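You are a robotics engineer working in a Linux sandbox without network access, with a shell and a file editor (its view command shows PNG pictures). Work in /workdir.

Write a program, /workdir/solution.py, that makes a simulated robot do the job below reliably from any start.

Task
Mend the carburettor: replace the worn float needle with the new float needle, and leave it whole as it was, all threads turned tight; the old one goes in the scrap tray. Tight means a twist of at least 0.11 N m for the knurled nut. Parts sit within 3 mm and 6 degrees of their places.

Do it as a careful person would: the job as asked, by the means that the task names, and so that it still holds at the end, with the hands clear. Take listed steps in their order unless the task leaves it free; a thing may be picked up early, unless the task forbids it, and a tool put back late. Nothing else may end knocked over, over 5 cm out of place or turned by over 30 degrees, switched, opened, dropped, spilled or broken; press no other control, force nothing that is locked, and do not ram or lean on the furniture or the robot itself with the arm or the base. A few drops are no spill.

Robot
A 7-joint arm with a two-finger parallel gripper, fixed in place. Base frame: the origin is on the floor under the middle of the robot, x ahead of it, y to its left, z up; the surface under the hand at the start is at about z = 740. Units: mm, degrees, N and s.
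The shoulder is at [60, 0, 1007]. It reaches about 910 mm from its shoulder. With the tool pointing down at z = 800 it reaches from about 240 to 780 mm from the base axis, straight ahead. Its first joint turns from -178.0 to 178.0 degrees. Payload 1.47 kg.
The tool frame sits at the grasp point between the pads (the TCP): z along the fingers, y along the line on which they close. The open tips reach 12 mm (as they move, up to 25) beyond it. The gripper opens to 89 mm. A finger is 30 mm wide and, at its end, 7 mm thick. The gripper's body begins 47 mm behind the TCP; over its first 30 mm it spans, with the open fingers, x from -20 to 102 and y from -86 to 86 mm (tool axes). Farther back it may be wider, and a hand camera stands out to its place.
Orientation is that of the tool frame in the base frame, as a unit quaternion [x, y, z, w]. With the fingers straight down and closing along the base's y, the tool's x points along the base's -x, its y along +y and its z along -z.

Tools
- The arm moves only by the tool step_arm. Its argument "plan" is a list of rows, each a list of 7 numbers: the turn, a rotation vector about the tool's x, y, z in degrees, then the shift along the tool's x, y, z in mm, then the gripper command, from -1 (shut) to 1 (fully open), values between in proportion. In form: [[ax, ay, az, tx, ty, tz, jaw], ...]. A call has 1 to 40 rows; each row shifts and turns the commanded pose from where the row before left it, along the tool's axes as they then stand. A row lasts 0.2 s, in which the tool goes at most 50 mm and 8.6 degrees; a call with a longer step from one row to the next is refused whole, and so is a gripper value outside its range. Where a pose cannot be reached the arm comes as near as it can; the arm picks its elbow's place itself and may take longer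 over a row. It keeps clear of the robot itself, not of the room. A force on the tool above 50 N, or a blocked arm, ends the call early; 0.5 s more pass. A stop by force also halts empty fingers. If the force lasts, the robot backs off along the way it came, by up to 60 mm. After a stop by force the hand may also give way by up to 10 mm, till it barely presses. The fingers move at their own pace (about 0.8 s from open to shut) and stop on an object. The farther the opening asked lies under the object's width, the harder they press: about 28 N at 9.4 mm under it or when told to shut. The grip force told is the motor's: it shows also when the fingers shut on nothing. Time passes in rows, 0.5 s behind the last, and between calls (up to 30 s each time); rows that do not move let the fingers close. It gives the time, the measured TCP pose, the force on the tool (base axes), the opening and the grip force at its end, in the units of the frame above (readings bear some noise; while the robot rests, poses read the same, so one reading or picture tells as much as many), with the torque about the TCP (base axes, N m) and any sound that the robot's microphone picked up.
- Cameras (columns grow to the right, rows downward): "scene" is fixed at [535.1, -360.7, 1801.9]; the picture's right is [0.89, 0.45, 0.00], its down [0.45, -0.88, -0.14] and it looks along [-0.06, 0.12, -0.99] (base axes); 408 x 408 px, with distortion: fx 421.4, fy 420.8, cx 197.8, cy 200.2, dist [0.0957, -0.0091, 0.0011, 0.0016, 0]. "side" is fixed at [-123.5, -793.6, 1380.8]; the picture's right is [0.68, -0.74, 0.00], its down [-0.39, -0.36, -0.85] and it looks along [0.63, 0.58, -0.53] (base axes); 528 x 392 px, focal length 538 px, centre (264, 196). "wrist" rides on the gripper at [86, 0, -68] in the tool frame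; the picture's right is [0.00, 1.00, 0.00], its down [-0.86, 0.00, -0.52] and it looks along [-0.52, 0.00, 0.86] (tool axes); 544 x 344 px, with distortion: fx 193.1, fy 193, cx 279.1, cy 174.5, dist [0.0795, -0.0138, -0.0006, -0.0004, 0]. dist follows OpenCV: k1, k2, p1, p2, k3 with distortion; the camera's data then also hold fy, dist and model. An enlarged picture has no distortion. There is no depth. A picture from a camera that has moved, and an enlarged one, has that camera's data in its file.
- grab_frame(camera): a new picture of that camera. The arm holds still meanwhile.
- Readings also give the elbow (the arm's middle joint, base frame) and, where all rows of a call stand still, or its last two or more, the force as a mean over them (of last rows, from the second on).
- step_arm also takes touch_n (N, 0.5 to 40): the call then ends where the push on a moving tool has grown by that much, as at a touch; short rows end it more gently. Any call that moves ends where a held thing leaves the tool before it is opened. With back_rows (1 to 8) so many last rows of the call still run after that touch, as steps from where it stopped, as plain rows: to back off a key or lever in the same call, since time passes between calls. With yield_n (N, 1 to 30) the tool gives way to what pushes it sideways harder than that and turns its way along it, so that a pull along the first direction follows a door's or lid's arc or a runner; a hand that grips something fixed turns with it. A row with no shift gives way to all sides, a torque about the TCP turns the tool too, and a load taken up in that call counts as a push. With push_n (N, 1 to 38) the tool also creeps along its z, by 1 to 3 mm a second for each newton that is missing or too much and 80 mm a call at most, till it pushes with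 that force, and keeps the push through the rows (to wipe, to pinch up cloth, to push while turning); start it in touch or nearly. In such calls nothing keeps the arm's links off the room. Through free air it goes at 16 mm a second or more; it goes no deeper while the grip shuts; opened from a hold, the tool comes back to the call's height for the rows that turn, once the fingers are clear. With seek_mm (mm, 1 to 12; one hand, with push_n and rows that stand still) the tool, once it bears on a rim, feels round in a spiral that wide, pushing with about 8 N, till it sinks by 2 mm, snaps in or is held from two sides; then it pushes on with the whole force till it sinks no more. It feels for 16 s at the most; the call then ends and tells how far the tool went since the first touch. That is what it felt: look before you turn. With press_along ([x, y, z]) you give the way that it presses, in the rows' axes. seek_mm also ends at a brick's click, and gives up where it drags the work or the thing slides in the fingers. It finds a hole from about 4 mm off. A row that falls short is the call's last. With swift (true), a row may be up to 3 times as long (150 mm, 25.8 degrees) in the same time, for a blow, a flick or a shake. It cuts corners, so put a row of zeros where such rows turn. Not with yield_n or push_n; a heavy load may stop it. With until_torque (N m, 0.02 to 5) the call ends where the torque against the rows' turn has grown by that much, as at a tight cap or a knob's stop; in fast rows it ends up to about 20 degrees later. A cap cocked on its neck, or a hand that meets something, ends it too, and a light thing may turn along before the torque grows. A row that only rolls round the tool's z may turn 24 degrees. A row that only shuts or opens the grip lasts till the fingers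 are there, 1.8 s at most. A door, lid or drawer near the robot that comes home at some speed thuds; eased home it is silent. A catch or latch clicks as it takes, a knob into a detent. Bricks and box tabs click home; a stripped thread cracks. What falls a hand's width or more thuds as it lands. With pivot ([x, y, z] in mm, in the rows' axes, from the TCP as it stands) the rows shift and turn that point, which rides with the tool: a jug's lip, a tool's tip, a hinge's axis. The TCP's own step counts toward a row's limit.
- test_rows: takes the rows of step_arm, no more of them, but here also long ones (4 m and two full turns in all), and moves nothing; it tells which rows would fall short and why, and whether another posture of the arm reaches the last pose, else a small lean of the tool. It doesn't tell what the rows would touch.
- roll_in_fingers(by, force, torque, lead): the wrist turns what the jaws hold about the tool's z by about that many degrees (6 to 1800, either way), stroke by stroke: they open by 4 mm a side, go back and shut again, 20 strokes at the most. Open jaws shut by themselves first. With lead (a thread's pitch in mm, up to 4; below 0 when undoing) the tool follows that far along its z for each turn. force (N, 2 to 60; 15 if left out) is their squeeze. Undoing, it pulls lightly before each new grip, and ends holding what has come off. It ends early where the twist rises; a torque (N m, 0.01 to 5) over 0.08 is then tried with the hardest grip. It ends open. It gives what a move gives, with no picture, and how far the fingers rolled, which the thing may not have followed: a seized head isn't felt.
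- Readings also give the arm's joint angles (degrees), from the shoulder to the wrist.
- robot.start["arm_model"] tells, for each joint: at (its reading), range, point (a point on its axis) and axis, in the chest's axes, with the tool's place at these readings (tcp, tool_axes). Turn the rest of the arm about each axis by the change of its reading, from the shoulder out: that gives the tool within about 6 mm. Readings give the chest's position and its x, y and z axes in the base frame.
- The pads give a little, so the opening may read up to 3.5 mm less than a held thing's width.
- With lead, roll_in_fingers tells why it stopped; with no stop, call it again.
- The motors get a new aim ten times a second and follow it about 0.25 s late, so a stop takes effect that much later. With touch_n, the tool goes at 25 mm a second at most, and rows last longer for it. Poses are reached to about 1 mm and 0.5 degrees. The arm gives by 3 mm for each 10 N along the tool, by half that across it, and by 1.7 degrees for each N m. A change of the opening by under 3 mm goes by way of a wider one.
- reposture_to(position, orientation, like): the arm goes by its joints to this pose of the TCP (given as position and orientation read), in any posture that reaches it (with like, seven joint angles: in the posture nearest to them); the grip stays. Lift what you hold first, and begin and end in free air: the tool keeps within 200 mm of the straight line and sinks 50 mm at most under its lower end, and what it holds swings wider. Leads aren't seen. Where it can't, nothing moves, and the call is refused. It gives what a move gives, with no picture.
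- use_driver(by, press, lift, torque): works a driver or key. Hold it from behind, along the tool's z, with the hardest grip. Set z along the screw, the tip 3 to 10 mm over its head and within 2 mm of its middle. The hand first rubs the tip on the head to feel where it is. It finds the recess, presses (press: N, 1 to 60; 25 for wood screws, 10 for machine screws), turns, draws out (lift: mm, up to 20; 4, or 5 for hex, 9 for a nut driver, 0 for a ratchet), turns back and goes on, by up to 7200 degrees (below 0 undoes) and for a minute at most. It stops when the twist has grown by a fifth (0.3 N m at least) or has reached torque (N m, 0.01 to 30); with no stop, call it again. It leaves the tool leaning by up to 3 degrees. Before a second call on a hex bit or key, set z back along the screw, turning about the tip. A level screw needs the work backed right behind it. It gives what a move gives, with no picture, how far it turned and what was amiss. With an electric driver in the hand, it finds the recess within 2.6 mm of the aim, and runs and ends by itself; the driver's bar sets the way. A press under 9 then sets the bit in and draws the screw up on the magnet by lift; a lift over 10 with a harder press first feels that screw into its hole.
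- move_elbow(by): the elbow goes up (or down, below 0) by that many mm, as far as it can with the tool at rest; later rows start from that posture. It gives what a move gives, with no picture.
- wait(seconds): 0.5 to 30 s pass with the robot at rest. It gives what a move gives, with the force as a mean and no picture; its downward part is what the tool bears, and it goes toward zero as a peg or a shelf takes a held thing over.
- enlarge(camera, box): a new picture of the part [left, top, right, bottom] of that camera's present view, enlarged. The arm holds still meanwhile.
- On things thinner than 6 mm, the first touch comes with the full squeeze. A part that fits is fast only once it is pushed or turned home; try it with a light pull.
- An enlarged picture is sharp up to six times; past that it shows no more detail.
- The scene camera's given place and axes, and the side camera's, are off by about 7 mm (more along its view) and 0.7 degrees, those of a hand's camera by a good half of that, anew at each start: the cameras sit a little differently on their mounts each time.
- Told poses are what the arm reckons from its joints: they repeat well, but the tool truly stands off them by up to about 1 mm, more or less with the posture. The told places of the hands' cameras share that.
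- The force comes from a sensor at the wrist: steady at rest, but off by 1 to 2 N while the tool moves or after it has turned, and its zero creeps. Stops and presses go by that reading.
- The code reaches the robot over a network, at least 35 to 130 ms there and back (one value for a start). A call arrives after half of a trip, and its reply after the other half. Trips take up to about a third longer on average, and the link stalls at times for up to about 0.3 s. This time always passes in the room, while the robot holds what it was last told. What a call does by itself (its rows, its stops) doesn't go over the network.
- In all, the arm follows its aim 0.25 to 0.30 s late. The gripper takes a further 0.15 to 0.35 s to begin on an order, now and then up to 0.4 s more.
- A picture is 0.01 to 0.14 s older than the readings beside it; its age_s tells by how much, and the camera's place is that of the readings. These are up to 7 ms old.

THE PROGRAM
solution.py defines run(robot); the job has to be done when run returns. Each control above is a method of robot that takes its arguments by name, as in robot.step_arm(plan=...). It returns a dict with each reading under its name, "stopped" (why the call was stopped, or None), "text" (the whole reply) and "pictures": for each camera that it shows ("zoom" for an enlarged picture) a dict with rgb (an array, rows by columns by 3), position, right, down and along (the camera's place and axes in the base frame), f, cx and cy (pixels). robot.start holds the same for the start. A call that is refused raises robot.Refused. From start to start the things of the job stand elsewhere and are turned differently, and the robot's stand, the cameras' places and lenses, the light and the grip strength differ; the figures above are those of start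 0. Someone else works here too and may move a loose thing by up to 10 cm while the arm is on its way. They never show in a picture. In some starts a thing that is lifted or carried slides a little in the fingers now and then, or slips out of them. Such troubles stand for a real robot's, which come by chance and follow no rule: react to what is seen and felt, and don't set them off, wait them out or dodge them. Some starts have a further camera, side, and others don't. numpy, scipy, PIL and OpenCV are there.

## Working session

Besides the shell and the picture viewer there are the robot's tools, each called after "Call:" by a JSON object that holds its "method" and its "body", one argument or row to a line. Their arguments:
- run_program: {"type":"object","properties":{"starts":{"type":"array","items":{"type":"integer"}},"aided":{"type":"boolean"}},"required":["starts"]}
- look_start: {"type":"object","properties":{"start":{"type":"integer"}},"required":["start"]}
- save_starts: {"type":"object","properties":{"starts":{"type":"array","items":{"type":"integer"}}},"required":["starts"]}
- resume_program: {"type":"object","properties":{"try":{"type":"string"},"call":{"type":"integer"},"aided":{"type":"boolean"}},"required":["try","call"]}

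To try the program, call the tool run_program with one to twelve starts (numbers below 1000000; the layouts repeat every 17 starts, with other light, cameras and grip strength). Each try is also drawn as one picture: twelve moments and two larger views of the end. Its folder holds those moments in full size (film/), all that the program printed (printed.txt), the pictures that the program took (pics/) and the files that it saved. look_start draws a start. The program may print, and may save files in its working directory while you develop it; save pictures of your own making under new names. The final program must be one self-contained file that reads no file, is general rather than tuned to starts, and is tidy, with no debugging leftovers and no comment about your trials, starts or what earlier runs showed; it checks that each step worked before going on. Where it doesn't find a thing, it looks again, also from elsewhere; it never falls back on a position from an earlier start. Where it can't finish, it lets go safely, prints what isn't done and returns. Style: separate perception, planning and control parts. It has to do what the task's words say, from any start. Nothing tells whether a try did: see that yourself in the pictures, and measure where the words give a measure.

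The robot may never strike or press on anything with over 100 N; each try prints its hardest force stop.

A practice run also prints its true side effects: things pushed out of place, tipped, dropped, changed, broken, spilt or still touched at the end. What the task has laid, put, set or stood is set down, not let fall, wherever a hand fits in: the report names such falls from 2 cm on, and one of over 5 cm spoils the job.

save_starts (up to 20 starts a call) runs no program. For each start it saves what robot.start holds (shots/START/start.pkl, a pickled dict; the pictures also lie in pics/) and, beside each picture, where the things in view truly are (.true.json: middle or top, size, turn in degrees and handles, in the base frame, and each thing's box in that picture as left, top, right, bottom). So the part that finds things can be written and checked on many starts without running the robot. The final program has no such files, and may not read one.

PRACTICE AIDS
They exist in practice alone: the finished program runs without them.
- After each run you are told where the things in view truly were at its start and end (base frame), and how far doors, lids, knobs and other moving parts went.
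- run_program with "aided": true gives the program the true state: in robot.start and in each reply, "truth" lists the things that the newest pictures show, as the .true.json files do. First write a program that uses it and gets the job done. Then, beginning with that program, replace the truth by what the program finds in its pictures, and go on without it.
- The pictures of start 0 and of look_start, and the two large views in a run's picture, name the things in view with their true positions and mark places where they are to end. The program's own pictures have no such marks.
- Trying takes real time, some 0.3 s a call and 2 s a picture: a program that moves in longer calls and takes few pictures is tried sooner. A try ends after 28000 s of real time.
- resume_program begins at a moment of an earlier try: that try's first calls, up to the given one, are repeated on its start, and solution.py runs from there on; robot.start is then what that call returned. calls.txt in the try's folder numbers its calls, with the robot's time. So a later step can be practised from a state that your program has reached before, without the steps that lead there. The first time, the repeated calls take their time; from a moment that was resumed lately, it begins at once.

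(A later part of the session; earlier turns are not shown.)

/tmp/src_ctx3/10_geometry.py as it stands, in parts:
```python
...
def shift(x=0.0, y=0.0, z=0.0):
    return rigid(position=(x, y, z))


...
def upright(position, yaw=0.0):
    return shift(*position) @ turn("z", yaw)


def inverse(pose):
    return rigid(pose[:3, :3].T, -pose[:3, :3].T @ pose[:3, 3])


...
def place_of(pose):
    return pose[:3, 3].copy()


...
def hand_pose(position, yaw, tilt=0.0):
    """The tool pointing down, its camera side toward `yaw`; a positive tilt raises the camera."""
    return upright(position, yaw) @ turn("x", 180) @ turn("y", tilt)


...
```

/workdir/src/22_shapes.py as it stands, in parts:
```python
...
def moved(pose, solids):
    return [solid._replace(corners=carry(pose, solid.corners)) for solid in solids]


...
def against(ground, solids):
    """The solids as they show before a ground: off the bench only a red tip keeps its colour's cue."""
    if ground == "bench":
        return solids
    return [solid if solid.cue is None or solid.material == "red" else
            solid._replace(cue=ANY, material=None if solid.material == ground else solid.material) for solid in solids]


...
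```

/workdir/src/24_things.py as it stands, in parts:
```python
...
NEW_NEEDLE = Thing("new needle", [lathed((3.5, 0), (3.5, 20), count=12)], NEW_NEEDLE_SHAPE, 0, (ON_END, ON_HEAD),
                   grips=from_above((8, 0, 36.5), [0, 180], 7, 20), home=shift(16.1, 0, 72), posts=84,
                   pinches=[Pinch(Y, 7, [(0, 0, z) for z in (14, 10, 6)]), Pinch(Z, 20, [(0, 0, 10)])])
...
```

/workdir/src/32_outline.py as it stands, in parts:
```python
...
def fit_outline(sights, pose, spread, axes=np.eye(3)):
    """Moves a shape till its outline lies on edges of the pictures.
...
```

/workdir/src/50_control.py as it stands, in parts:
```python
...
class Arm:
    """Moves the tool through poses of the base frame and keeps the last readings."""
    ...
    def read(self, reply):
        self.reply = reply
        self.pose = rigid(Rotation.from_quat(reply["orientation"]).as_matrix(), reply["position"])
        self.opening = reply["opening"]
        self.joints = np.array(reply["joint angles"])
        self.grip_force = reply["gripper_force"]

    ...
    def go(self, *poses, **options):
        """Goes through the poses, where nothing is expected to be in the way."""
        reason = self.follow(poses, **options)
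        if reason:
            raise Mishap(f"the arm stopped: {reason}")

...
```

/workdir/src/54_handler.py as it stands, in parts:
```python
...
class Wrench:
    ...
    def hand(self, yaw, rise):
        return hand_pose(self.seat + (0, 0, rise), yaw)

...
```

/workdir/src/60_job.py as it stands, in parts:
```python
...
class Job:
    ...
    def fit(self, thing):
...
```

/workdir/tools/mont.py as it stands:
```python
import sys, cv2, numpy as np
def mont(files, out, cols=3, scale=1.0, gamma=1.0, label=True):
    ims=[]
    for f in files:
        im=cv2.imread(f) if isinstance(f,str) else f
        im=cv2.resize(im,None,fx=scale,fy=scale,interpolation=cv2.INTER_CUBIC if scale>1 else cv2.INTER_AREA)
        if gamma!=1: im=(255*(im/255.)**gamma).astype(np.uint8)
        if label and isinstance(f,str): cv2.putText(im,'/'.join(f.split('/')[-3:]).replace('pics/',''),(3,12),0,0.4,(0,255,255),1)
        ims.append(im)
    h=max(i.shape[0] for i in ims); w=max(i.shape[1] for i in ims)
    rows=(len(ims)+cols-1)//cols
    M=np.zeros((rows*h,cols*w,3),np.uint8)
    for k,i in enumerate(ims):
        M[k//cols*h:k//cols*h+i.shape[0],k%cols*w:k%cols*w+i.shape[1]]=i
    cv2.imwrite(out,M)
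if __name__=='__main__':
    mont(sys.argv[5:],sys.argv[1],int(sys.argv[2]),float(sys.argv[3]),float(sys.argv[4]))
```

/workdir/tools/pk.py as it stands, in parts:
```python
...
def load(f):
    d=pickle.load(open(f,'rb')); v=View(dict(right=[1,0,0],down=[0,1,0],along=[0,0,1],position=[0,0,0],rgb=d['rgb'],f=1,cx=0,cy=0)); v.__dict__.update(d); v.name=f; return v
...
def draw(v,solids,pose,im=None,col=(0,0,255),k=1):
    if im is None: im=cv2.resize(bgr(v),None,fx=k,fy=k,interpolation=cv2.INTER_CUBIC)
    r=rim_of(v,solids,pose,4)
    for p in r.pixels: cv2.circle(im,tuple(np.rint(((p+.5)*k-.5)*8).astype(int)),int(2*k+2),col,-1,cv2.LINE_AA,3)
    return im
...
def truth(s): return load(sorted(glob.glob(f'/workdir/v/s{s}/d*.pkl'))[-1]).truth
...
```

Call:
{"method": "run_program", "body": {
  "starts": [4,5],
  "aided": true
}}

```text
start 4: the program ran to its end; ended at 89 s after 46 calls; force stops 0; side effects: carb needle is still touched; picture: runs/019_start4/film.png
truly, at the start (base frame, mm): new float needle middle [414.0, -184.0, 743.0], turned -89.0 degrees; float chamber middle [455.0, -85.0, 829.0], turned -90.0 degrees; knurled nut middle [455.0, -85.0, 854.0], turned -90.0 degrees; carb scrap top [425.0, -285.0, 744.0], turned -90.0 degrees; scrap tray middle [425.0, -285.0, 752.0], turned -90.0 degrees; carburettor leaflet middle [591.0, -412.0, 873.0], turned -89.0 degrees
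truly, at the end (base frame, mm): new float needle middle [455.0, -72.0, 959.0], turned 45.0 degrees; float chamber middle [455.0, -85.0, 829.0], turned -90.0 degrees; knurled nut middle [455.0, -85.0, 854.0], turned -90.0 degrees; carb scrap top [425.0, -285.0, 744.0], turned -90.0 degrees; needle block middle [505.0, 85.0, 750.0], turned -90.0 degrees; scrap tray middle [425.0, -285.0, 752.0], turned -90.0 degrees; carburettor leaflet middle [591.0, -412.0, 873.0], turned -89.0 degrees
[11 t19] calibrate 0.74 [ 81.9  -1.7 -61.8]
[16 t19] note_loose_furniture scrap tray [195. -31.   0.] y179 needle block [-170.    50.4    0. ] y180
[20 t19] spot new needle 0.65 [ 97.3 -31.8   3.5] y-90 up0.00
[24 t39] feel_floor 740.01
[30 t52] measure_carburettor 0.54 err [-0.5  0.1  1.2] z740.7
[34 t60] recognise new needle 0.66 [ 98.8 -31.2   3. ] y-89 up0.00 err [-0.3  0.1  0.7] d017
[40 t76] take new needle yaw -89 tilt 0 op 6.7
[42 t82] pose_in_hand new needle 0.59 shift [  7.1   0.  -10.1] rot -1.6 err [ 0.2 10.2  6.3] d019
[44 t86] lower new needle [-24.    0.  105.1] y-0 up1.00 yaw 0 tilt 90 short 20.1
Trying again: something is in the way of the new needle.
[45 t87] RAISE in recover Trouble('there is no room to set the new needle down')
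Stopped: there is no room to set the new needle down. Not done: stand the new needle ready; undo the nut; lift the chamber off; take the float out; put the worn needle in the scrap tray; put the new needle in; put the float back; put the chamber back; screw the nut tight.
[46 t89] RAISE in recover Trouble('there is no room to set the new needle down')
The hand is not clear of the work: there is no room to set the new needle down.
[46 t89] END cpu 18

start 5: the program ran to its end; ended at 596 s after 323 calls; force stops 1, the hardest at 55 N; side effects: none; picture: runs/019_start5/film.png
truly, at the start (base frame, mm): new float needle middle [540.0, -18.0, 750.0], turned -8.0 degrees; float chamber middle [405.0, -185.0, 829.0], turned -90.0 degrees; knurled nut middle [405.0, -185.0, 854.0], turned -90.0 degrees; carb scrap top [375.0, -385.0, 744.0], turned -90.0 degrees; scrap tray middle [375.0, -385.0, 752.0], turned -90.0 degrees; carburettor leaflet middle [541.0, -518.0, 873.0], turned -90.0 degrees
truly, at the end (base frame, mm): float chamber middle [405.0, -185.0, 829.0], turned -90.0 degrees; knurled nut middle [405.0, -185.0, 854.0], turned 46.0 degrees; carb scrap top [375.0, -385.0, 744.0], turned -90.0 degrees; needle block middle [455.0, -15.0, 750.0], turned -90.0 degrees; scrap tray middle [375.0, -385.0, 752.0], turned -90.0 degrees; carburettor leaflet middle [541.0, -518.0, 873.0], turned -90.0 degrees
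167 t302] pose_in_hand worn needle 0.81 shift [0.5 0.  0.7] rot -1.7 err [-0.2 -0.4 -0.2] d039
[170 t306] lower worn needle [201.2 -30.2   4. ] y-30 up1.00 yaw -30 tilt 0 short 0.8
[176 t316] note_loose_furniture scrap tray [201.6 -30.8  -0. ] y180 needle block [-166.4   49.1   -0. ] y-180
[180 t324] recognise worn needle 0.70 [201.6 -29.8   4.2] y90 up1.00 err [-0.3 -0.5  0.1] d043
[181 t327] step_arm STOPPED: stopped in row 8: the force on the tool passed its limit at 55 N (the readings are from after the stop); the commanded pose is now the measured one
[181 t327] RAISE in travel Mishap('the arm stopped: stopped in row 8: the force on the tool passed its limit at 55 N (the readings are from after the stop); the commanded pose is now the measured one')
Trying again: the arm stopped: stopped in row 8: the force on the tool passed its limit at 55 N (the readings are from after the stop); the commanded pose is now the measured one.
[183 t330] recover done
[187 t338] recognise new needle 0.61 [-166.8  135.4    0.1] y90 up1.00 err [0.2 0.3 0.1] d045
[192 t349] take new needle yaw 45 tilt 0 op 6.8
[194 t358] pose_in_hand new needle 0.55 shift [-0.4 -0.  -0. ] rot -0.4 err [-0.1 -0.3 -0.1] d047
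[198 t363] lower new needle [16.1  0.  72. ] y-0 up1.00 yaw -180 tilt 0 short 0.2
[205 t373] confirm new needle 0.65 [16.5  0.2 73. ] y-0 up1.00 err [ 0.3 -0.3  1. ] d048
[209 t381] recognise float 0.61 [-284.5    0.7    0.1] y-30 up1.00  d050
[214 t392] take float yaw 150 tilt 0 op 45.2
[216 t397] pose_in_hand float 0.41 shift [-0.2 -0.   0.8] rot 0.4  d052
[220 t404] lower float [ 0.  0. 72.] y-0 up1.00 yaw -180 tilt 0 short 0.3
[226 t413] confirm float 0.71 [-0.4 -0.1 72.6] y0 up1.00  d053
[230 t420] recognise chamber 0.65 [-44.3 136.3   0.4] y150 up1.00 err [ 0.3 -0.3  0.8] d055
[235 t430] take chamber yaw 150 tilt 0 op 58.0
[237 t433] pose_in_hand chamber 0.50 shift [-1.4 -0.   1. ] rot -0.4 err [ 0.6 -1.2 -0.4] d057
[241 t440] lower chamber [ 0.  0. 72.] y180 up1.00 yaw -180 tilt 0 short 0.6
[247 t449] confirm chamber 0.56 [ 0.6  0.1 72.1] y180 up1.00 err [ 0.3 -0.4  0.6] d058
[251 t456] recognise nut 0.68 [  45.9 -119.8   -0.1] y88 up1.00 err [-0.6  0.1 -0.2] d060
[256 t466] take nut yaw -2 tilt 0 op 22.1
[258 t472] pose_in_hand nut 0.64 shift [-0.9 -0.   0.3] rot -3.2 err [ 0.2 -1.2 -0.7] d062
[262 t478] lower nut [  0.    0.  113.4] y152 up1.00 yaw 152 tilt 0 short -0.8
[264 t483] start_thread done range 180
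[322 t595] do_up done range 180
[323 t596] END cpu 32
```

```bash
cd /workdir && head -c 3000 runs/019_start5/printed.txt; grep -E "^(17[6-9]|18[0-4]) " runs/019_start5/log.txt | cut -c1-220;  grep -E "^(26[2-9]|27[0-1]|30[4-9]|31[0-9]|32[0-9]) " runs/019_start5/log.txt | cut -c1-250
```

```text
[11 t18] calibrate 0.71 [ 88.1   0.7 -65.6]
[16 t18] note_loose_furniture scrap tray [196.9 -29.7   0. ] y179 needle block [-169.4   50.     0. ] y-180
[20 t18] spot new needle 0.84 [-165.1  133.6    0. ] y90 up1.00
[24 t34] feel_floor 739.91
[30 t47] measure_carburettor 0.56 err [0.1 0.2 0.4] z739.9
[34 t55] recognise new needle 0.59 [-166.8  135.2    0.1] y89 up1.00 err [0.  0.3 0. ] d017
[38 t63] confirm nut 0.78 [  0.   -0.  106.5] y-0 up1.00 err [ 0.1  0.2 -0.6] d019
[100 t181] undo done range 180
[102 t184] pose_in_hand nut 0.72 shift [-1.  -0.   0.4] rot -4.4 err [-0.5 -1.1 -1.1] d021
[105 t190] lower nut [  45. -120.   -0.] y150 up1.00 yaw 150 tilt 0 short -0.3
[111 t198] recognise nut 0.69 [  45.8 -119.5   -0. ] y92 up1.00 err [-0.3  0.2 -0.1] d022
[115 t205] confirm chamber 0.57 [ 0.4 -0.1 72. ] y-0 up1.00 err [ 0.2 -0.2  0.4] d024
[120 t216] take chamber yaw 180 tilt -0 op 58.0
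[122 t219] pose_in_hand chamber 0.56 shift [-0.1 -0.   8.1] rot -0.9 err [-0.4 -0.2 -0.5] d026
[125 t224] lower chamber [-45. 135.  -0.] y150 up1.00 yaw 150 tilt 0 short -0.6
[131 t234] recognise chamber 0.65 [-44.8 135.9  -0.1] y150 up1.00 err [-0.1  0.2  0.3] d027
[135 t242] confirm float 0.72 [ 0.3 -0.2 72.4] y0 up1.00  d029
[140 t251] take float yaw 0 tilt 0 op 44.7
[142 t256] pose_in_hand float 0.63 shift [-0.3 -0.   0.4] rot 0.1  d031
[145 t261] lower float [-285.   -0.   -0.] y-30 up1.00 yaw -30 tilt 0 short -0.1
[151 t269] recognise float 0.61 [-284.8    0.5    0. ] y-30 up1.00  d032
[155 t277] note_loose_furniture scrap tray [201.2 -30.2  -0. ] y180 needle block [-167.4   50.5   -0. ] y180
[159 t286] confirm worn needle 0.80 [16.1 -0.  72.5] y-0 up1.00 err [0.1 0.1 0.4] d037
[165 t298] take worn needle yaw 0 tilt 0 op 6.8
[167 t302] pose_in_hand worn needle 0.81 shift [0.5 0.  0.7] rot -1.7 err [-0.2 -0.4 -0.2] d039
[170 t306] lower worn needle [201.2 -30.2   4. ] y-30 up1.00 yaw -30 tilt 0 short 0.8
[176 t316] note_loose_furniture scrap tray [201.6 -30.8  -0. ] y180 needle block [-166.4   49.1   -0. ] y-180
[180 t324] recognise worn needle 0.70 [201.6 -29.8   4.2] y90 up1.00 err [-0.3 -0.5  0.1] d043
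[181 t327] step_arm STOPPED: stopped in row 8: the force on the tool passed its limit at 55 N (the readings are from after the stop); the commanded pose is now the measured one
[181 t327] RAISE in travel Mishap('the arm stopped: stopped in row 8: the force on the tool passed its limit at 55 N (the readings are from after the stop); the commanded pose is now the measured one')
Trying again: the arm stopped: stopped in row 8: the force on the tool passed its limit at 55 N (the readings are from after the stop); the commanded pose is now the measured one.
[183 t330] recover done
[187 t338] recognise new needle 0.61 [-166.8  135.4    0.1] y90 up1.00 err [0.2 0.3 0.1] d045
[192 t349] take new needle yaw 45 tilt 0 op 6.8
[194 t358] pose_in_hand new needle 0.55 shift [-0.4 -0.  -0. ] rot -0.4 err [-0.1 -0.3 -0.1] d047
[198 t363] lower new needle [16.1  0.  72. ] 177 t321 step_arm follow<go<travel<g n18 {} p[ 344.1 -384.9  846.8] a[0.  0.2] F[-0.2 -0.1 -0.3] T[-0.01, -0.04, -0.01] op20.0 g0 j[-114.6  -32.1] 
179 t324 step_arm follow<go<travel<g n15 {} p[ 376.  -353.7  847.4] a[-90.1  -0.1] F[-0.1 -0.1 -0.2] T[0.01, -0.03, 0.0] op20.0 g0 j[-128.7   54.4] 
181 t327 step_arm follow<go<travel<g n20 {} p[ 432.5 -228.7  848.1] a[-91.5   2.5] F[-1.4 -3.9 -0.6] T[-0.08, 0.0, 0.1] op20.0 g1 j[-119.2   70.6] stopped in row 8: the force on the tool passed its limit at 55 N (the rea
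182 t329 step_arm set_opening<release<recover<g n1 {} p[ 432.8 -228.8  848.5] a[-91.6   2.4] F[-1.6 -3.7 -0.7] T[-0.13, -0.03, 0.08] op20.3 g1 j[-119.1   70.3] 
183 t330 step_arm follow<go<release<recover n4 {} p[ 434.  -226.8  877.9] a[-91.6   2.2] F[-0.2 -0.3 -0.1] T[0.03, -0.04, -0.01] op20.3 g0 j[-115.9   63.2] 
184 t334 step_arm follow<go<travel<g n16 {} p[543.9  13.8 845.2] a[-91.9  -0.7] F[-0.4 -0.1 -0.3] T[0.02, -0.07, 0.0] op20.3 g0 j[-119.1  112.8] 
262 t478 step_arm follow<feel<lower<g n12 {'touch_n': 3.0} p[ 405.3 -184.8  879.5] a[61.8 -0.1] F[0.  0.3 0.4] T[-0.1, -0.01, 0.0] op22.1 g28 j[-76.8 -56.6] stopped in row 7: TOUCH
263 t482 step_arm follow<go<start_thread<g n13 {} p[ 405.2 -184.8  879. ] a[-118.2    0. ] F[-2.  -1.9  0.8] T[-0.04, 0.0, 0.02] op22.1 g28 j[-52.3 100.4] 
264 t483 step_arm follow<feel<holds_fast<start_thread n4 {'touch_n': 4.0} p[ 405.2 -184.8  879. ] a[-118.2    0.1] F[-0.2 -0.4 -0.3] T[-0.01, 0.01, -0.02] op22.1 g28 j[-52.3 100.5] stopped in row 4: TOUCH
265 t484 step_arm set_opening<regrip<do_up<g n1 {} p[ 405.3 -184.6  879. ] a[-118.2    0.1] F[-0.4 -0.1 -0.4] T[0.03, -0.06, -0.01] op34.1 g0 j[-52.2 100.5] 
266 t487 step_arm follow<roll<regrip<do_up n11 {} p[ 405.7 -184.6  880.1] a[62.   0.1] F[-0.3  0.4 -0.2] T[-0.07, -0.06, 0.0] op34.1 g0 j[-76.7 -57.4] 
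267 t488 step_arm set_opening<squeeze<regrip<do_up n1 {} p[ 405.6 -184.8  880. ] a[62.3  0.1] F[-0.3  0.  -0.6] T[-0.01, -0.02, -0.01] op22.1 g28 j[-76.7 -57.6] 
268 t491 step_arm follow<roll<do_up<g n11 {'until_torque': 0.13} p[ 405.  -185.2  879.3] a[-118.4   -0. ] F[-2.3 -2.2  1. ] T[0.01, 0.03, 0.02] op22.1 g28 j[-50.9 100.1] 
269 t492 step_arm set_opening<regrip<do_up<g n1 {} p[ 405.4 -184.7  879.4] a[-118.    0.] F[0.  0.1 0.2] T[0.01, 0.0, 0.01] op34.1 g0 j[-50.9  99.8] 
270 t495 step_arm follow<roll<regrip<do_up n11 {} p[ 405.5 -184.9  878.9] a[62.   0.1] F[-0.3  0.2  0.1] T[-0.02, -0.05, 0.0] op34.1 g0 j[-76.9 -57.6] 
271 t496 step_arm set_opening<squeeze<regrip<do_up n1 {} p[ 405.4 -185.   878.9] a[61.8  0.1] F[-0.8 -0.1  0.2] T[0.03, -0.03, 0.01] op22.1 g28 j[-76.9 -57.5] 
304 t563 step_arm follow<roll<do_up<g n11 {'until_torque': 0.13} p[ 405.  -185.1  875.8] a[-118.5    0. ] F[-2.2 -2.1  0.4] T[0.03, 0.0, -0.01] op22.1 g28 j[-48.2  98.9] 
305 t564 step_arm set_opening<regrip<do_up<g n1 {} p[ 405.7 -184.2  875.6] a[-118.5    0. ] F[-0.1 -0.3 -0.1] T[0.05, 0.0, 0.0] op34.1 g0 j[-48.2  99.1] 
306 t567 step_arm follow<roll<regrip<do_up n11 {} p[ 405.5 -184.7  875.7] a[61.8  0.1] F[-0.1 -0.1  0.1] T[0.02, -0.02, -0.01] op34.1 g0 j[-76.  -61.7] 
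307 t568 step_arm set_opening<squeeze<regrip<do_up n1 {} p[ 405.2 -185.3  875.5] a[61.8  0.2] F[-0.8 -2.1  0. ] T[-0.03, -0.01, 0.0] op22.1 g28 j[-76.2 -61.1] 
308 t572 step_arm follow<roll<do_up<g n11 {'until_torque': 0.13} p[ 405.1 -184.5  875. ] a[-118.5    0.1] F[ 0.5 -0.4  0. ] T[0.01, 0.02, -0.05] op22.1 g28 j[-48.3  99.2] 
309 t574 step_arm set_opening<regrip<do_up<g n1 {} p[ 404.9 -184.1  875.6] a[-118.5   -0.1] F[ 0.3  0.2 -0.1] T[-0.01, 0.05, 0.0] op34.1 g0 j[-48.3  99. ] 
310 t577 step_arm follow<roll<regrip<do_up n11 {} p[ 405.5 -183.9  875.5] a[62.1  0. ] F[ 0.3  0.  -0.1] T[0.01, 0.04, 0.0] op34.1 g0 j[-76.  -61.6] 
311 t578 step_arm set_opening<squeeze<regrip<do_up n1 {} p[ 405.3 -185.   875.7] a[61.5  0.1] F[ 1.1 -0.1 -0.1] T[-0.04, 0.0, 0.01] op22.1 g28 j[-75.9 -61.3] 
312 t579 step_arm follow<roll<do_up<g n11 {'until_torque': 0.13} p[ 405.3 -185.   875.5] a[38.3  0.1] F[ 0.  -0.6  0.6] T[-0.03, -0.08, -0.13] op21.6 g28 j[-73.4 -42.6] stopped in row 4: the torque grew by the amount asked; the commanded pose is now 
313 t580 step_arm set_opening<regrip<do_up<g n1 {} p[ 405.3 -185.   875.4] a[38.4  0.1] F[-0.2 -0.2  0. ] T[0.03, -0.03, -0.01] op34.1 g0 j[-73.4 -42.7] 
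314 t581 step_arm follow<roll<regrip<do_up n3 {} p[ 405.7 -184.8  873.9] a[62.   0.1] F[0.2 0.  0.1] T[0.0, 0.03, 0.0] op34.1 g0 j[-76.1 -62.6] 
315 t583 step_arm set_opening<squeeze<regrip<do_up n1 {} p[ 405.6 -184.3  873.5] a[62.1  0.1] F[ 1.  -0.7  0. ] T[0.07, 0.03, -0.02] op21.6 g28 j[-76.1 -62.6] 
316 t586 step_arm follow<roll<do_up<g n12 {} p[ 405.3 -184.9  873. ] a[32.2  0. ] F[ 2.6 -1.1 -3.9] T[-0.08, 0.03, 0.06] op21.6 g28 j[-73.  -37.8] 
317 t589 step_arm set_opening<regrip<do_up<g n1 {} p[ 405.1 -185.   872. ] a[32.2 -0.1] F[ 0.1 -0.1  0.1] T[0.0, 0.01, 0.01] op33.5 g0 j[-73.3 -37.9] 
318 t590 step_arm follow<roll<regrip<do_up n3 {} p[ 405.6 -184.3  874.5] a[62.4  0. ] F[-0.1  0.1  0.1] T[-0.02, -0.01, 0.01] op33.5 g0 j[-75.7 -63.1] 
319 t591 step_arm set_opening<squeeze<regrip<do_up n1 {} p[ 405.5 -184.4  874.4] a[62.3  0. ] F[-0.6  0.5  0. ] T[-0.03, 0.0, 0.05] op22.1 g28 j[-75.7 -63. ] 
320 t592 step_arm follow<roll<do_up<g n12 {'until_torque': 0.13} p[ 405.5 -184.4  874.3] a[59.5 -0.1] F[ 0.1 -0.7 -0.1] T[-0.02, -0.05, -0.11] op21.6 g28 j[-75.7 -60.1] stopped in row 4: the torque grew by the amount asked; the commanded pose is now 
321 t593 step_arm set_opening<release<do_up<g n1 {} p[ 405.5 -184.4  874.4] a[60.1  0. ] F[-0.2  0.   0.2] T[0.0, -0.04, 0.0] op33.5 g0 j[-75.8 -60.6] 
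322 t595 step_arm follow<go<release<do_up n4 {} p[ 404.9 -184.3  904.3] a[60.  -0.1] F[0.1 0.2 0. ] T[-0.01, 0.01, -0.01] op33.5 g0 j[-69.5 -60.8] 
323 t596 step_arm follow<go<stand_clear<run n3 {} p[ 405.3 -184.4  999.8] a[60.1 -0.1] F[-0.3  0.2 -0.1] T[-0.03, -0.04, 0.0] op33.5 g0 j[-57.4 -62.2] 
```

View /workdir/runs/019_start5/film.png

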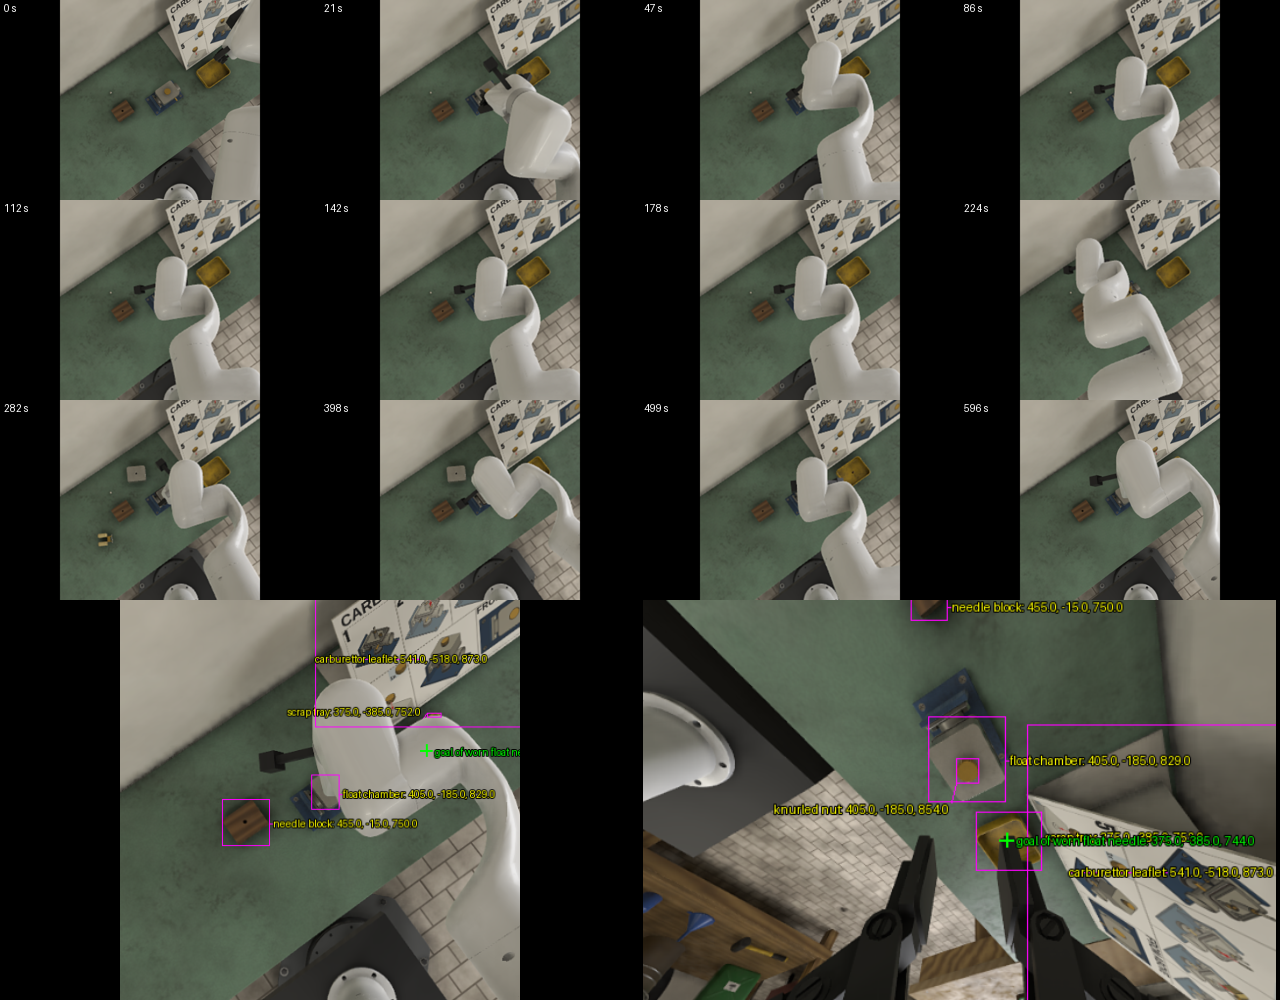

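```bash
cd /workdir && grep -E "travel|reposture" runs/019_start5/log.txt | awk '{print}' | sed -E 's/step_arm follow<go<travel<[a-z]+//; s/F\[.*op/op/' | cut -c1-130 | head -48; grep -n "aim error" runs/019_start5/log.txt | tail -32 | head -16; python3 - <<'EOF'
import pickle,numpy as np,glob
d=pickle.load(open(sorted(glob.glob('/workdir/shots/*/start.pkl'))[0],'rb'))
print(d['arm_model'])
EOF
```

```text
2 t9 reposture_to reposture<swing_to<survey<run n0 {} p[ 375.7 -185.  1120.1] a[-0.2 31.2] op88.9 g0 j[ -6.1 -43.1] 
22 t32  n20 {} p[ 284.7 -274.4  770.5] a[-0.1 -0.1] op20.3 g0 j[-14. -52.] 
25 t40  n22 {} p[ 405.8 -152.5  936.9] a[-89.7  -0.3] op20.3 g0 j[13.8 62.3] 
27 t43  n15 {} p[ 373.3 -184.2  936.6] a[ 0.5 -0.3] op20.3 g0 j[  0.  -30.8] 
29 t47  n15 {} p[ 405.1 -216.1  936. ] a[90.  0.] op20.3 g0 j[ -12. -120.] 
31 t51  n17 {} p[537.2 -50.7 843.1] a[90.  0.] op20.3 g0 j[  1.2 -95.8] 
33 t55  n18 {} p[507.1 -19.8 841.4] a[0.1 0.2] op20.3 g0 j[-4.5 -3.7] 
35 t60  n17 {} p[ 373.7 -184.6  945.5] a[0.2 0. ] op20.3 g0 j[-18.7 -24.5] 
37 t63  n15 {} p[ 406.1 -153.6  945.9] a[-89.7  -0.2] op20.3 g0 j[-3.5 66.5] 
40 t67  n11 {} p[ 406.1 -185.1  903.5] a[-118.    -0.3] op34.3 g0 j[-3.1 90. ] 
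101 t184  n14 {} p[ 286.  -231.2  796.3] a[60.2  0.1] op21.6 g28 j[-32.1 -99. ] 
108 t194  n9 {} p[ 270.5 -258.3  838.9] a[60.2  0.1] op33.5 g0 j[ -33.6 -100.8] 
110 t198  n15 {} p[ 259.1 -214.7  838.7] a[-29.3   0. ] op33.5 g0 j[-14.5 -11.3] 
112 t202  n13 {} p[ 378.3 -169.   921.2] a[-29.4   0. ] op33.5 g0 j[-2.8  2.4] 
114 t205  n15 {} p[ 389.2 -212.7  921.9] a[60.7 -0. ] op33.5 g0 j[-17.2 -90. ] 
117 t210  n11 {} p[ 406.4 -185.5  870.9] a[90.3  0.2] op73.6 g0 j[ -18.6 -116.5] 
121 t219  n14 {} p[ 540.7 -139.2  799.1] a[60.3  0.1] op58.0 g28 j[-11.1 -80.8] 
128 t229  n9 {} p[ 524.8 -167.3  849.5] a[60.2  0.2] op74.4 g0 j[-12.5 -83.2] 
130 t234  n19 {} p[ 514.4 -123.6  849.1] a[-30.    0.1] op74.4 g0 j[-18.2  11.4] 
132 t238  n14 {} p[ 373.7 -185.2  916.4] a[-0.2 -0.1] op74.4 g0 j[-26.  -22.8] 
134 t242  n16 {} p[ 406.  -154.   915.7] a[-90.2  -0.2] op74.4 g0 j[-10.5  68.5] 
137 t246  n8 {} p[ 405.6 -178.6  875. ] a[-90.   0.] op57.2 g0 j[-12.9  64.5] 
141 t256  n19 {} p[407.9 105.8 802.8] a[-119.9   -0.1] op44.7 g29 j[ 17.5 135.9] 
148 t265  n8 {} p[421.8 126.7 843.7] a[-120.    -0.1] op56.7 g0 j[ 18.6 137.3] 
150 t269  n15 {} p[377.7 115.6 844.1] a[-30.3  -0. ] op56.7 g0 j[10.2 47.3] 
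152 t277  n30 {} p[ 334.7 -382.1 1068.2] a[ 0.1 30.9] op56.7 g0 j[-64.7 -40.2] 
156 t282  n18 {} p[ 373.6 -200.1  914.2] a[0.1 0. ] op56.7 g0 j[-47.3 -16.8] 
158 t286  n15 {} p[ 406.2 -168.9  913.7] a[-89.8   0. ] op56.7 g0 j[-29.6  70.7] 
161 t291  n9 {} p[ 405.3 -209.1  879.1] a[-89.8   0. ] op20.0 g0 j[-33.9  62.4] 
166 t302  n15 {} p[ 371.  -392.9  810. ] a[-119.9   -0. ] op6.8 g28 j[-37.7  53.5] 
173 t316  n31 {} p[ 333.5 -385.4 1068.1] a[-0. 31.] op20.0 g0 j[-63.7 -46.2] 
177 t321  n18 {} p[ 344.1 -384.9  846.8] a[0.  0.2] op20.0 g0 j[-114.6  -32.1] 
179 t324  n15 {} p[ 376.  -353.7  847.4] a[-90.1  -0.1] op20.0 g0 j[-128.7   54.4] 
181 t327  n20 {} p[ 432.5 -228.7  848.1] a[-91.5   2.5] op); the commanded pose is now the measured one
   # RAISE in travel Mishap('the arm stopped: stopped in row 8: the force on the tool passed its limit at 55 N (the readings are f
184 t334  n16 {} p[543.9  13.8 845.2] a[-91.9  -0.7] op20.3 g0 j[-119.1  112.8] 
186 t338  n19 {} p[509.2 -15.6 842.7] a[-2.2 -0. ] op20.3 g0 j[-99.5  31.1] 
189 t344  n16 {} p[534.8 -11.8 806.1] a[-45.4   0. ] op20.3 g0 j[-117.1   72.2] 
193 t358  n40 {} p[ 404.9 -208.9  878.4] a[89.9 -0.1] op6.8 g28 j[-78.3 -75.9] 
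202 t369  n12 {} p[ 388.6 -227.2  915.9] a[60.2 -0.2] op20.0 g0 j[-72.9 -52.7] 
204 t373  n15 {} p[ 378.  -183.2  915.7] a[-29.7   0.2] op20.0 g0 j[-63.   30.5] 
206 t377  n18 {} p[377.7 115.5 844.7] a[-29.5  -0.1] op20.0 g0 j[-42.3  63. ] 
208 t381  n16 {} p[388.1  72.6 844.1] a[60.6  0. ] op20.0 g0 j[-61.9 -22.7] 
211 t387  n9 {} p[408.2 105.1 803.1] a[60.5  0. ] op56.7 g0 j[-82.2 -28.9] 
215 t397  n19 {} p[ 405.1 -178.5  895.3] a[90.2 -0.1] op45.2 g28 j[-74.4 -78.7] 
223 t409  n9 {} p[ 404.  -217.2  916.6] a[90.2 -0.1] op56.7 g0 j[-74.6 -84.4] 
225 t413  n16 {} p[ 373.1 -184.9  916.8] a[0.3 0.1] op56.7 g0 j[-58.9  -4. ] 
227 t416  n13 {} p[ 509.1 -138.7  849.1] a[0.3 0.2] op56.7 g0 j[-114.4    2.1] 
159:   # aim error [ 0.8  0.3 -0.5] [-0.1 -0.1  0.1]
161:   # aim error [ 0.2 -0.1 -0.1] [ 0.1 -0.   0.3]
164:   # aim error [ 0.7  0.1 -0.2] [-0.  -0.1 -0. ]
167:   # aim error [ 0.2  0.2 -0.2] [ 0.  0. -0.]
169:   # aim error [ 0.4  0.3 -0.7] [ 0. -0. -0.]
173:   # aim error [ 0.2 -0.2  0.2] [ 0.  -0.  -0.1]
180:   # aim error [-0.2  0.  -0.4] [ 0.  -0.  -0.3]
189:   # aim error [-0.   0.  -0.3] [-0.2 -0.   0. ]
192:   # aim error [ 0.2  0.1 -0.3] [ 0.3  0.2 -0. ]
194:   # aim error [-0.3  0.3  0.3] [ 0.2 -0.1  0.1]
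203:   # aim error [ 2.3 -0.1  2.7] [ 0.2 -0.7  0.3]
205:   # aim error [0.8 0.4 0.2] [ 0.2 -0.   0.2]
209:   # aim error [ 0.2  0.2 -0.5] [0.3 0.  0. ]
215:   # aim error [-0.3 -0.  -0. ] [-0.1 -0.1  0.2]
226:   # aim error [-0.2  0.3  0.3] [-0.1 -0.2 -0.2]
228:   # aim error [-0.1  0.9  0.1] [-0.2  0.2 -0.2]
{'at': [-42.67, -15.28, 22.67, 114.02, 5.89, 80.17, 158.29], 'range': [[-175.0, 175.0], [-116.0, 118.0], [-175.0, 175.0], [-3.0, 181.0], [-175.0, 175.0], [-95.0, 178.0], [-175.0, 175.0]], 'point': [[60.0, 0.0, 0.0], [60.0, 0.0, 0.0], [3.2, 52.3, 282.6], [51.3, 35.5, 295.4], [380.0, -86.9, 313.0], [380.0, -86.9, 313.0], [450.6, -115.1, 216.0]], 'axis': [[0.0, 0.0, 1.0], [0.6778, 0.7353, 0.0], [-0.1937, 0.1786, 0.9647], [0.352, 0.9305, -0.1016], [0.9153, -0.3649, -0.1706], [0.3703, 0.9289, -0.0005], [0.0, -0.0005, -1.0]], 'slides': [False, False, False, False, False, False, False], 'tcp': [450.6, -115.2, 66.2], 'tool_axes': [[-1.0, 0.0004, 0.0], [0.0004, 1.0, -0.0005], [0.0, -0.0005, -1.0]]}
```

```bash
cd /workdir && cat tools/exp.sh; tools/exp.sh <<'EOF'
def run(robot):
    def show(t,r): print(t,np.array(r['position']),np.array(r['joint angles']),np.array(r['elbow']),r['time_s'],r.get('stopped'),[l for l in r['text'].split('\n') if 'elbow' in l and 'elbow:' not in l])
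    show('start',robot.start)
    for i in range(3): show('elbow',robot.move_elbow(by=200))
    arm=Arm(robot); arm.read(robot.wait(seconds=0.5)); arm.aim=arm.pose; arm.jaw=-0.55
    arm.go(hand_pose((540,0,900),0)); show('far',arm.reply)
    for i in range(2): show('elbow',robot.move_elbow(by=200))
    arm.go(hand_pose((340,-380,1068),0,31)); show('over',arm.reply)
    for i in range(2): show('elbow',robot.move_elbow(by=200))
    arm.go(hand_pose((340,-380,900),0,0)); show('down',arm.reply)
    for i in range(2): show('elbow',robot.move_elbow(by=200))
    arm.go(hand_pose((405,-185,950),0,0)); show('carb',arm.reply)
    for i in range(2): show('elbow',robot.move_elbow(by=200))
EOF
```

```text
#!/bin/bash
# solution.py = src + hook + experiment on stdin
cd /workdir; cat src/*.py tools/hook.py - > solution.py; python3 -m py_compile solution.py
```

Call:
{"method": "resume_program", "body": {
  "try": "019_start5",
  "call": 179
}}

```text
start 5: the program ran to its end; ended at 346 s after 16 calls; force stops 0; side effects: none; picture: runs/020_start5/film.png
truly, at the start (base frame, mm): new float needle middle [540.0, -18.0, 750.0], turned -8.0 degrees; float chamber middle [405.0, -185.0, 829.0], turned -90.0 degrees; knurled nut middle [405.0, -185.0, 854.0], turned -90.0 degrees; carb scrap top [375.0, -385.0, 744.0], turned -90.0 degrees; scrap tray middle [375.0, -385.0, 752.0], turned -90.0 degrees; carburettor leaflet middle [541.0, -518.0, 873.0], turned -90.0 degrees
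truly, at the end (base frame, mm): twin float middle [405.0, 99.0, 752.0], turned -120.0 degrees; float chamber middle [541.0, -140.0, 757.0], turned -120.0 degrees; knurled nut middle [286.0, -231.0, 747.0], turned -89.0 degrees; worn float needle middle [376.0, -386.0, 754.0], turned -148.0 degrees; carb scrap top [375.0, -385.0, 744.0], turned -90.0 degrees; needle block middle [455.0, -15.0, 750.0], turned -90.0 degrees; scrap tray middle [375.0, -385.0, 752.0], turned -90.0 degrees; carburettor leaflet middle [541.0, -518.0, 873.0], turned -90.0 degrees
start [ 376.  -353.6  847.3] [  81.9  -16.3 -128.7  125.1  -17.4   45.9   54.4] [  85. -118. 1279.] 324.4 None []
elbow [ 376.5 -353.6  847.1] [ 106.   -11.5 -153.5  125.4   -7.4   44.4   47.3] [ 110.9  -94.  1284.9] 325.6 None []
elbow [ 376.3 -353.6  847.1] [ 105.9  -11.5 -153.5  125.5   -7.5   44.4   47.4] [ 110.9  -94.  1284.9] 326.5 None []
elbow [ 376.4 -353.6  847.1] [ 105.9  -11.6 -153.5  125.5   -7.5   44.4   47.4] [ 110.9  -94.  1284.9] 327.4 None []
far [539.5  -0.2 901.1] [ 125.4  -11.  -123.2  120.7  -11.6   53.9    8.7] [ 145.   -42.8 1288.9] 331.4 None []
elbow [539.5  -0.1 901.2] [ 125.3  -11.  -123.1  120.7  -11.4   53.8    8.7] [ 144.2  -43.  1289.1] 332.2 None []
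elbow [539.5  -0.1 901.2] [ 125.3  -11.  -123.1  120.7  -11.4   53.8    8.7] [ 144.2  -43.  1289.1] 333.1 None []
over [ 340.3 -382.  1068. ] [  82.3   13.8 -151.5  119.3   39.    66.7  -83.4] [  88.    22.1 1303. ] 336.1 None []
elbow [ 340.1 -381.6 1067.7] [  82.5   14.  -151.6  119.5   39.    66.5  -83.3] [  88.    22.1 1301.8] 336.9 None []
elbow [ 340.1 -381.6 1067.7] [  82.4   13.9 -151.6  119.5   39.    66.5  -83.3] [  88.    22.1 1301.8] 337.8 None []
down [ 340.3 -381.7  900.1] [  84.7   -7.2 -137.4  122.    -5.8   53.   -49.6] [  88.   -77.8 1293.1] 339.3 None []
elbow [ 340.1 -381.4  899.9] [  84.7   -7.1 -137.4  122.2   -5.8   52.9  -49.6] [  88.  -77. 1293.] 340.2 None []
elbow [ 340.1 -381.4  900. ] [  84.7   -7.1 -137.4  122.2   -5.8   52.9  -49.6] [  88.  -77. 1293.] 341.1 None []
carb [ 404.7 -187.1  950.1] [  98.5   21.2 -131.3  133.5   18.2   62.2  -43.8] [  88.1   79.  1292.9] 343.6 None []
elbow [ 404.7 -186.9  950. ] [ 108.    18.2 -139.6  133.8   13.7   61.   -39.9] [  76.1   61.  1297.9] 344.6 None []
elbow [ 404.7 -187.   950.3] [ 132.    14.4 -161.8  134.1    5.5   59.8  -33.2] [  55.9   29.1 1303.1] 345.8 None []
```

```bash
cd /workdir && tools/exp.sh <<'EOF'
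def run(robot):
    def show(t,r): print(t,np.array(r['position']),np.array(r['joint angles']),np.array(r['elbow']),r['time_s'],r.get('stopped'))
    show('start',robot.start)
    for i in range(2): show('elbow',robot.move_elbow(by=200))
    arm=Arm(robot); arm.read(robot.wait(seconds=0.5)); arm.aim=arm.pose; arm.jaw=-0.55
    for p in (hand_pose((344,-385,860),0),hand_pose((376,-354,860),-90),hand_pose((405,-185,920),-90),hand_pose((540,0,900),0),hand_pose((290,-230,850),60),hand_pose((340,-380,1068),0,31),hand_pose((405,-185,950),0,0)):
        arm.go(p); show('go',arm.reply)
        for i in range(2): show('   elbow',robot.move_elbow(by=200))
EOF
```

```text
(no output)
```

Call:
{"method": "resume_program", "body": {
  "try": "019_start5",
  "call": 173
}}

```text
start 5: the program ran to its end; ended at 347 s after 24 calls; force stops 0; side effects: none; picture: runs/021_start5/film.png
truly, at the start (base frame, mm): new float needle middle [540.0, -18.0, 750.0], turned -8.0 degrees; float chamber middle [405.0, -185.0, 829.0], turned -90.0 degrees; knurled nut middle [405.0, -185.0, 854.0], turned -90.0 degrees; carb scrap top [375.0, -385.0, 744.0], turned -90.0 degrees; scrap tray middle [375.0, -385.0, 752.0], turned -90.0 degrees; carburettor leaflet middle [541.0, -518.0, 873.0], turned -90.0 degrees
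truly, at the end (base frame, mm): new float needle middle [540.0, -18.0, 750.0], turned -8.0 degrees; twin float middle [405.0, 99.0, 752.0], turned -120.0 degrees; float chamber middle [541.0, -140.0, 757.0], turned -120.0 degrees; knurled nut middle [286.0, -231.0, 747.0], turned -89.0 degrees; worn float needle middle [376.0, -386.0, 754.0], turned -148.0 degrees; carb scrap top [375.0, -385.0, 744.0], turned -90.0 degrees; needle block middle [455.0, -15.0, 750.0], turned -90.0 degrees; scrap tray middle [375.0, -385.0, 752.0], turned -90.0 degrees; carburettor leaflet middle [541.0, -518.0, 873.0], turned -90.0 degrees
8.  -83. 1252.] 315.6 None
elbow [ 333.7 -385.4 1068.9] [-15.6 -18.7 -44.6 121.5  16.3  57.1 -67.6] [  -5.9  -20.1 1297. ] 317.0 None
elbow [ 333.6 -385.4 1068.9] [-34.3 -14.5 -28.8 120.9  24.   59.3 -73.3] [  22.    -5.1 1302.2] 318.1 None
go [ 344.5 -385.3  860.1] [-30.9  10.5 -23.3 124.    6.   46.4 -58.1] [ 135.8  -69.9 1286. ] 320.9 None
   elbow [ 344.1 -384.9  860.2] [-30.9  10.4 -23.3 124.1   6.   46.3 -58.1] [ 135.2  -69.  1287.2] 321.7 None
   elbow [ 344.1 -385.   860.2] [-30.9  10.4 -23.3 124.1   6.   46.3 -58.1] [ 135.2  -69.  1287.2] 322.6 None
go [ 375.9 -353.6  859.9] [-19.   10.4 -30.  124.8   7.3  46.4  36.5] [ 144.2  -56.1 1286.9] 325.6 None
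   elbow [ 376.  -353.4  860. ] [-19.   10.3 -29.9 124.8   7.3  46.4  36.3] [ 142.9  -56.1 1287.1] 326.4 None
   elbow [ 376.  -353.4  860. ] [-19.   10.3 -29.9 124.8   7.3  46.4  36.3] [ 142.9  -56.1 1287.1] 327.3 None
go [ 404.4 -184.3  919.4] [ -8.4 -12.5 -19.1 137.8  -5.1  54.   65.8] [  43.   -14.9 1304.1] 328.9 None
   elbow [ 404.2 -184.4  920.1] [ -8.4 -12.6 -19.1 137.6  -4.9  54.3  65.7] [  42.1  -15.  1304. ] 329.7 None
   elbow [ 404.2 -184.4  920.1] [ -8.4 -12.6 -19.1 137.6  -4.9  54.3  65.6] [  42.1  -15.  1304. ] 330.6 None
go [539.1   1.5 899.7] [  7.8   6.4  -7.8 120.9   1.1  53.   -1.1] [ 143.9    3.9 1292.2] 333.6 None
   elbow [539.    1.4 899.5] [  7.8   6.4  -7.8 120.9   1.2  53.   -1. ] [ 143.9    3.9 1292.2] 334.4 None
   elbow [539.    1.4 899.6] [  7.8   6.4  -7.9 120.9   1.2  53.   -1. ] [ 143.9    3.9 1292.2] 335.3 None
go [ 289.8 -229.5  849.1] [-10.5 -20.5 -36.1 155.2 -17.2  43.  -92.2] [  -6.9  -19.2 1295.9] 337.6 None
   elbow [ 289.7 -229.5  848.8] [-28.4 -17.6 -17.4 155.6  -7.7  41.6 -99.2] [  17.1    6.2 1301.1] 338.8 None
   elbow [ 289.8 -229.6  849. ] [-28.3 -17.6 -17.4 155.6  -7.8  41.6 -99.1] [  17.1    5.1 1300.9] 339.6 None
go [ 340.2 -380.5 1066.3] [-31.9 -14.7 -30.  121.3  23.4  58.8 -71.9] [  21.1   -5.9 1302. ] 342.0 None
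   elbow [ 340.6 -380.  1067.4] [-31.9 -14.8 -29.9 121.4  23.4  58.7 -72. ] [  19.9   -6.1 1301.9] 342.9 None
   elbow [ 340.6 -380.1 1067.4] [-31.9 -14.8 -29.9 121.4  23.4  58.7 -72. ] [  19.9   -6.1 1301.9] 343.7 None
go [ 404.2 -184.   949.4] [-29.1 -13.9   1.1 134.5   0.   59.4 -28.1] [  43.1    9.9 1304. ] 345.5 None
   elbow [ 405.  -184.8  949.4] [-29.1 -13.8   0.9 134.4   0.2  59.4 -28.4] [  44.2   10.1 1304.1] 346.4 None
   elbow [ 404.9 -184.7  949.4] [-29.1 -13.8   0.9 134.4   0.2  59.4 -28.4] [  44.2   10.1 1304.1] 347.2 None
```

```bash
cd /workdir && cat > tools/t19.py <<'EOF'
import sys; sys.path.insert(0,'/workdir/tools')
from pk import *
ims=[]
for f in ['019_start4/d019*','018_start4/d019*','018_start2/d021*']:
    v=load(glob.glob('/workdir/runs/'+f)[0]); C=v.poses['carburettor']; t=v.truth['new float needle']
    p=upright(np.array(t['centre'])-(0,0,10))
    sh=against('grey',NEW_NEEDLE.shape)
    for sp in ((1,0,1,0,2,0),(6,0,6,0,6,0)):
        m=shift(z=10); fit=fit_outline([(v,moved(inverse(m),sh))],p@m,sp,v.hand[:3,:3]); print(f,'%.2f'%fit.support,place_of(fit.pose)-t['centre'])
        ims.append(draw(v,sh,fit.pose@inverse(m)))
mont(ims,'/workdir/v/a.png',2,1.2)
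EOF
python3 tools/t19.py
```

```text
019_start4/d019* 0.45 [-0.   -0.11 -0.05]
019_start4/d019* 0.54 [0.01 7.43 3.67]
018_start4/d019* 0.66 [0.   0.23 0.04]
018_start4/d019* 0.69 [0.   3.34 3.58]
018_start2/d021* 0.71 [0.   0.06 0.31]
018_start2/d021* 0.72 [0.01 0.77 1.1 ]
```

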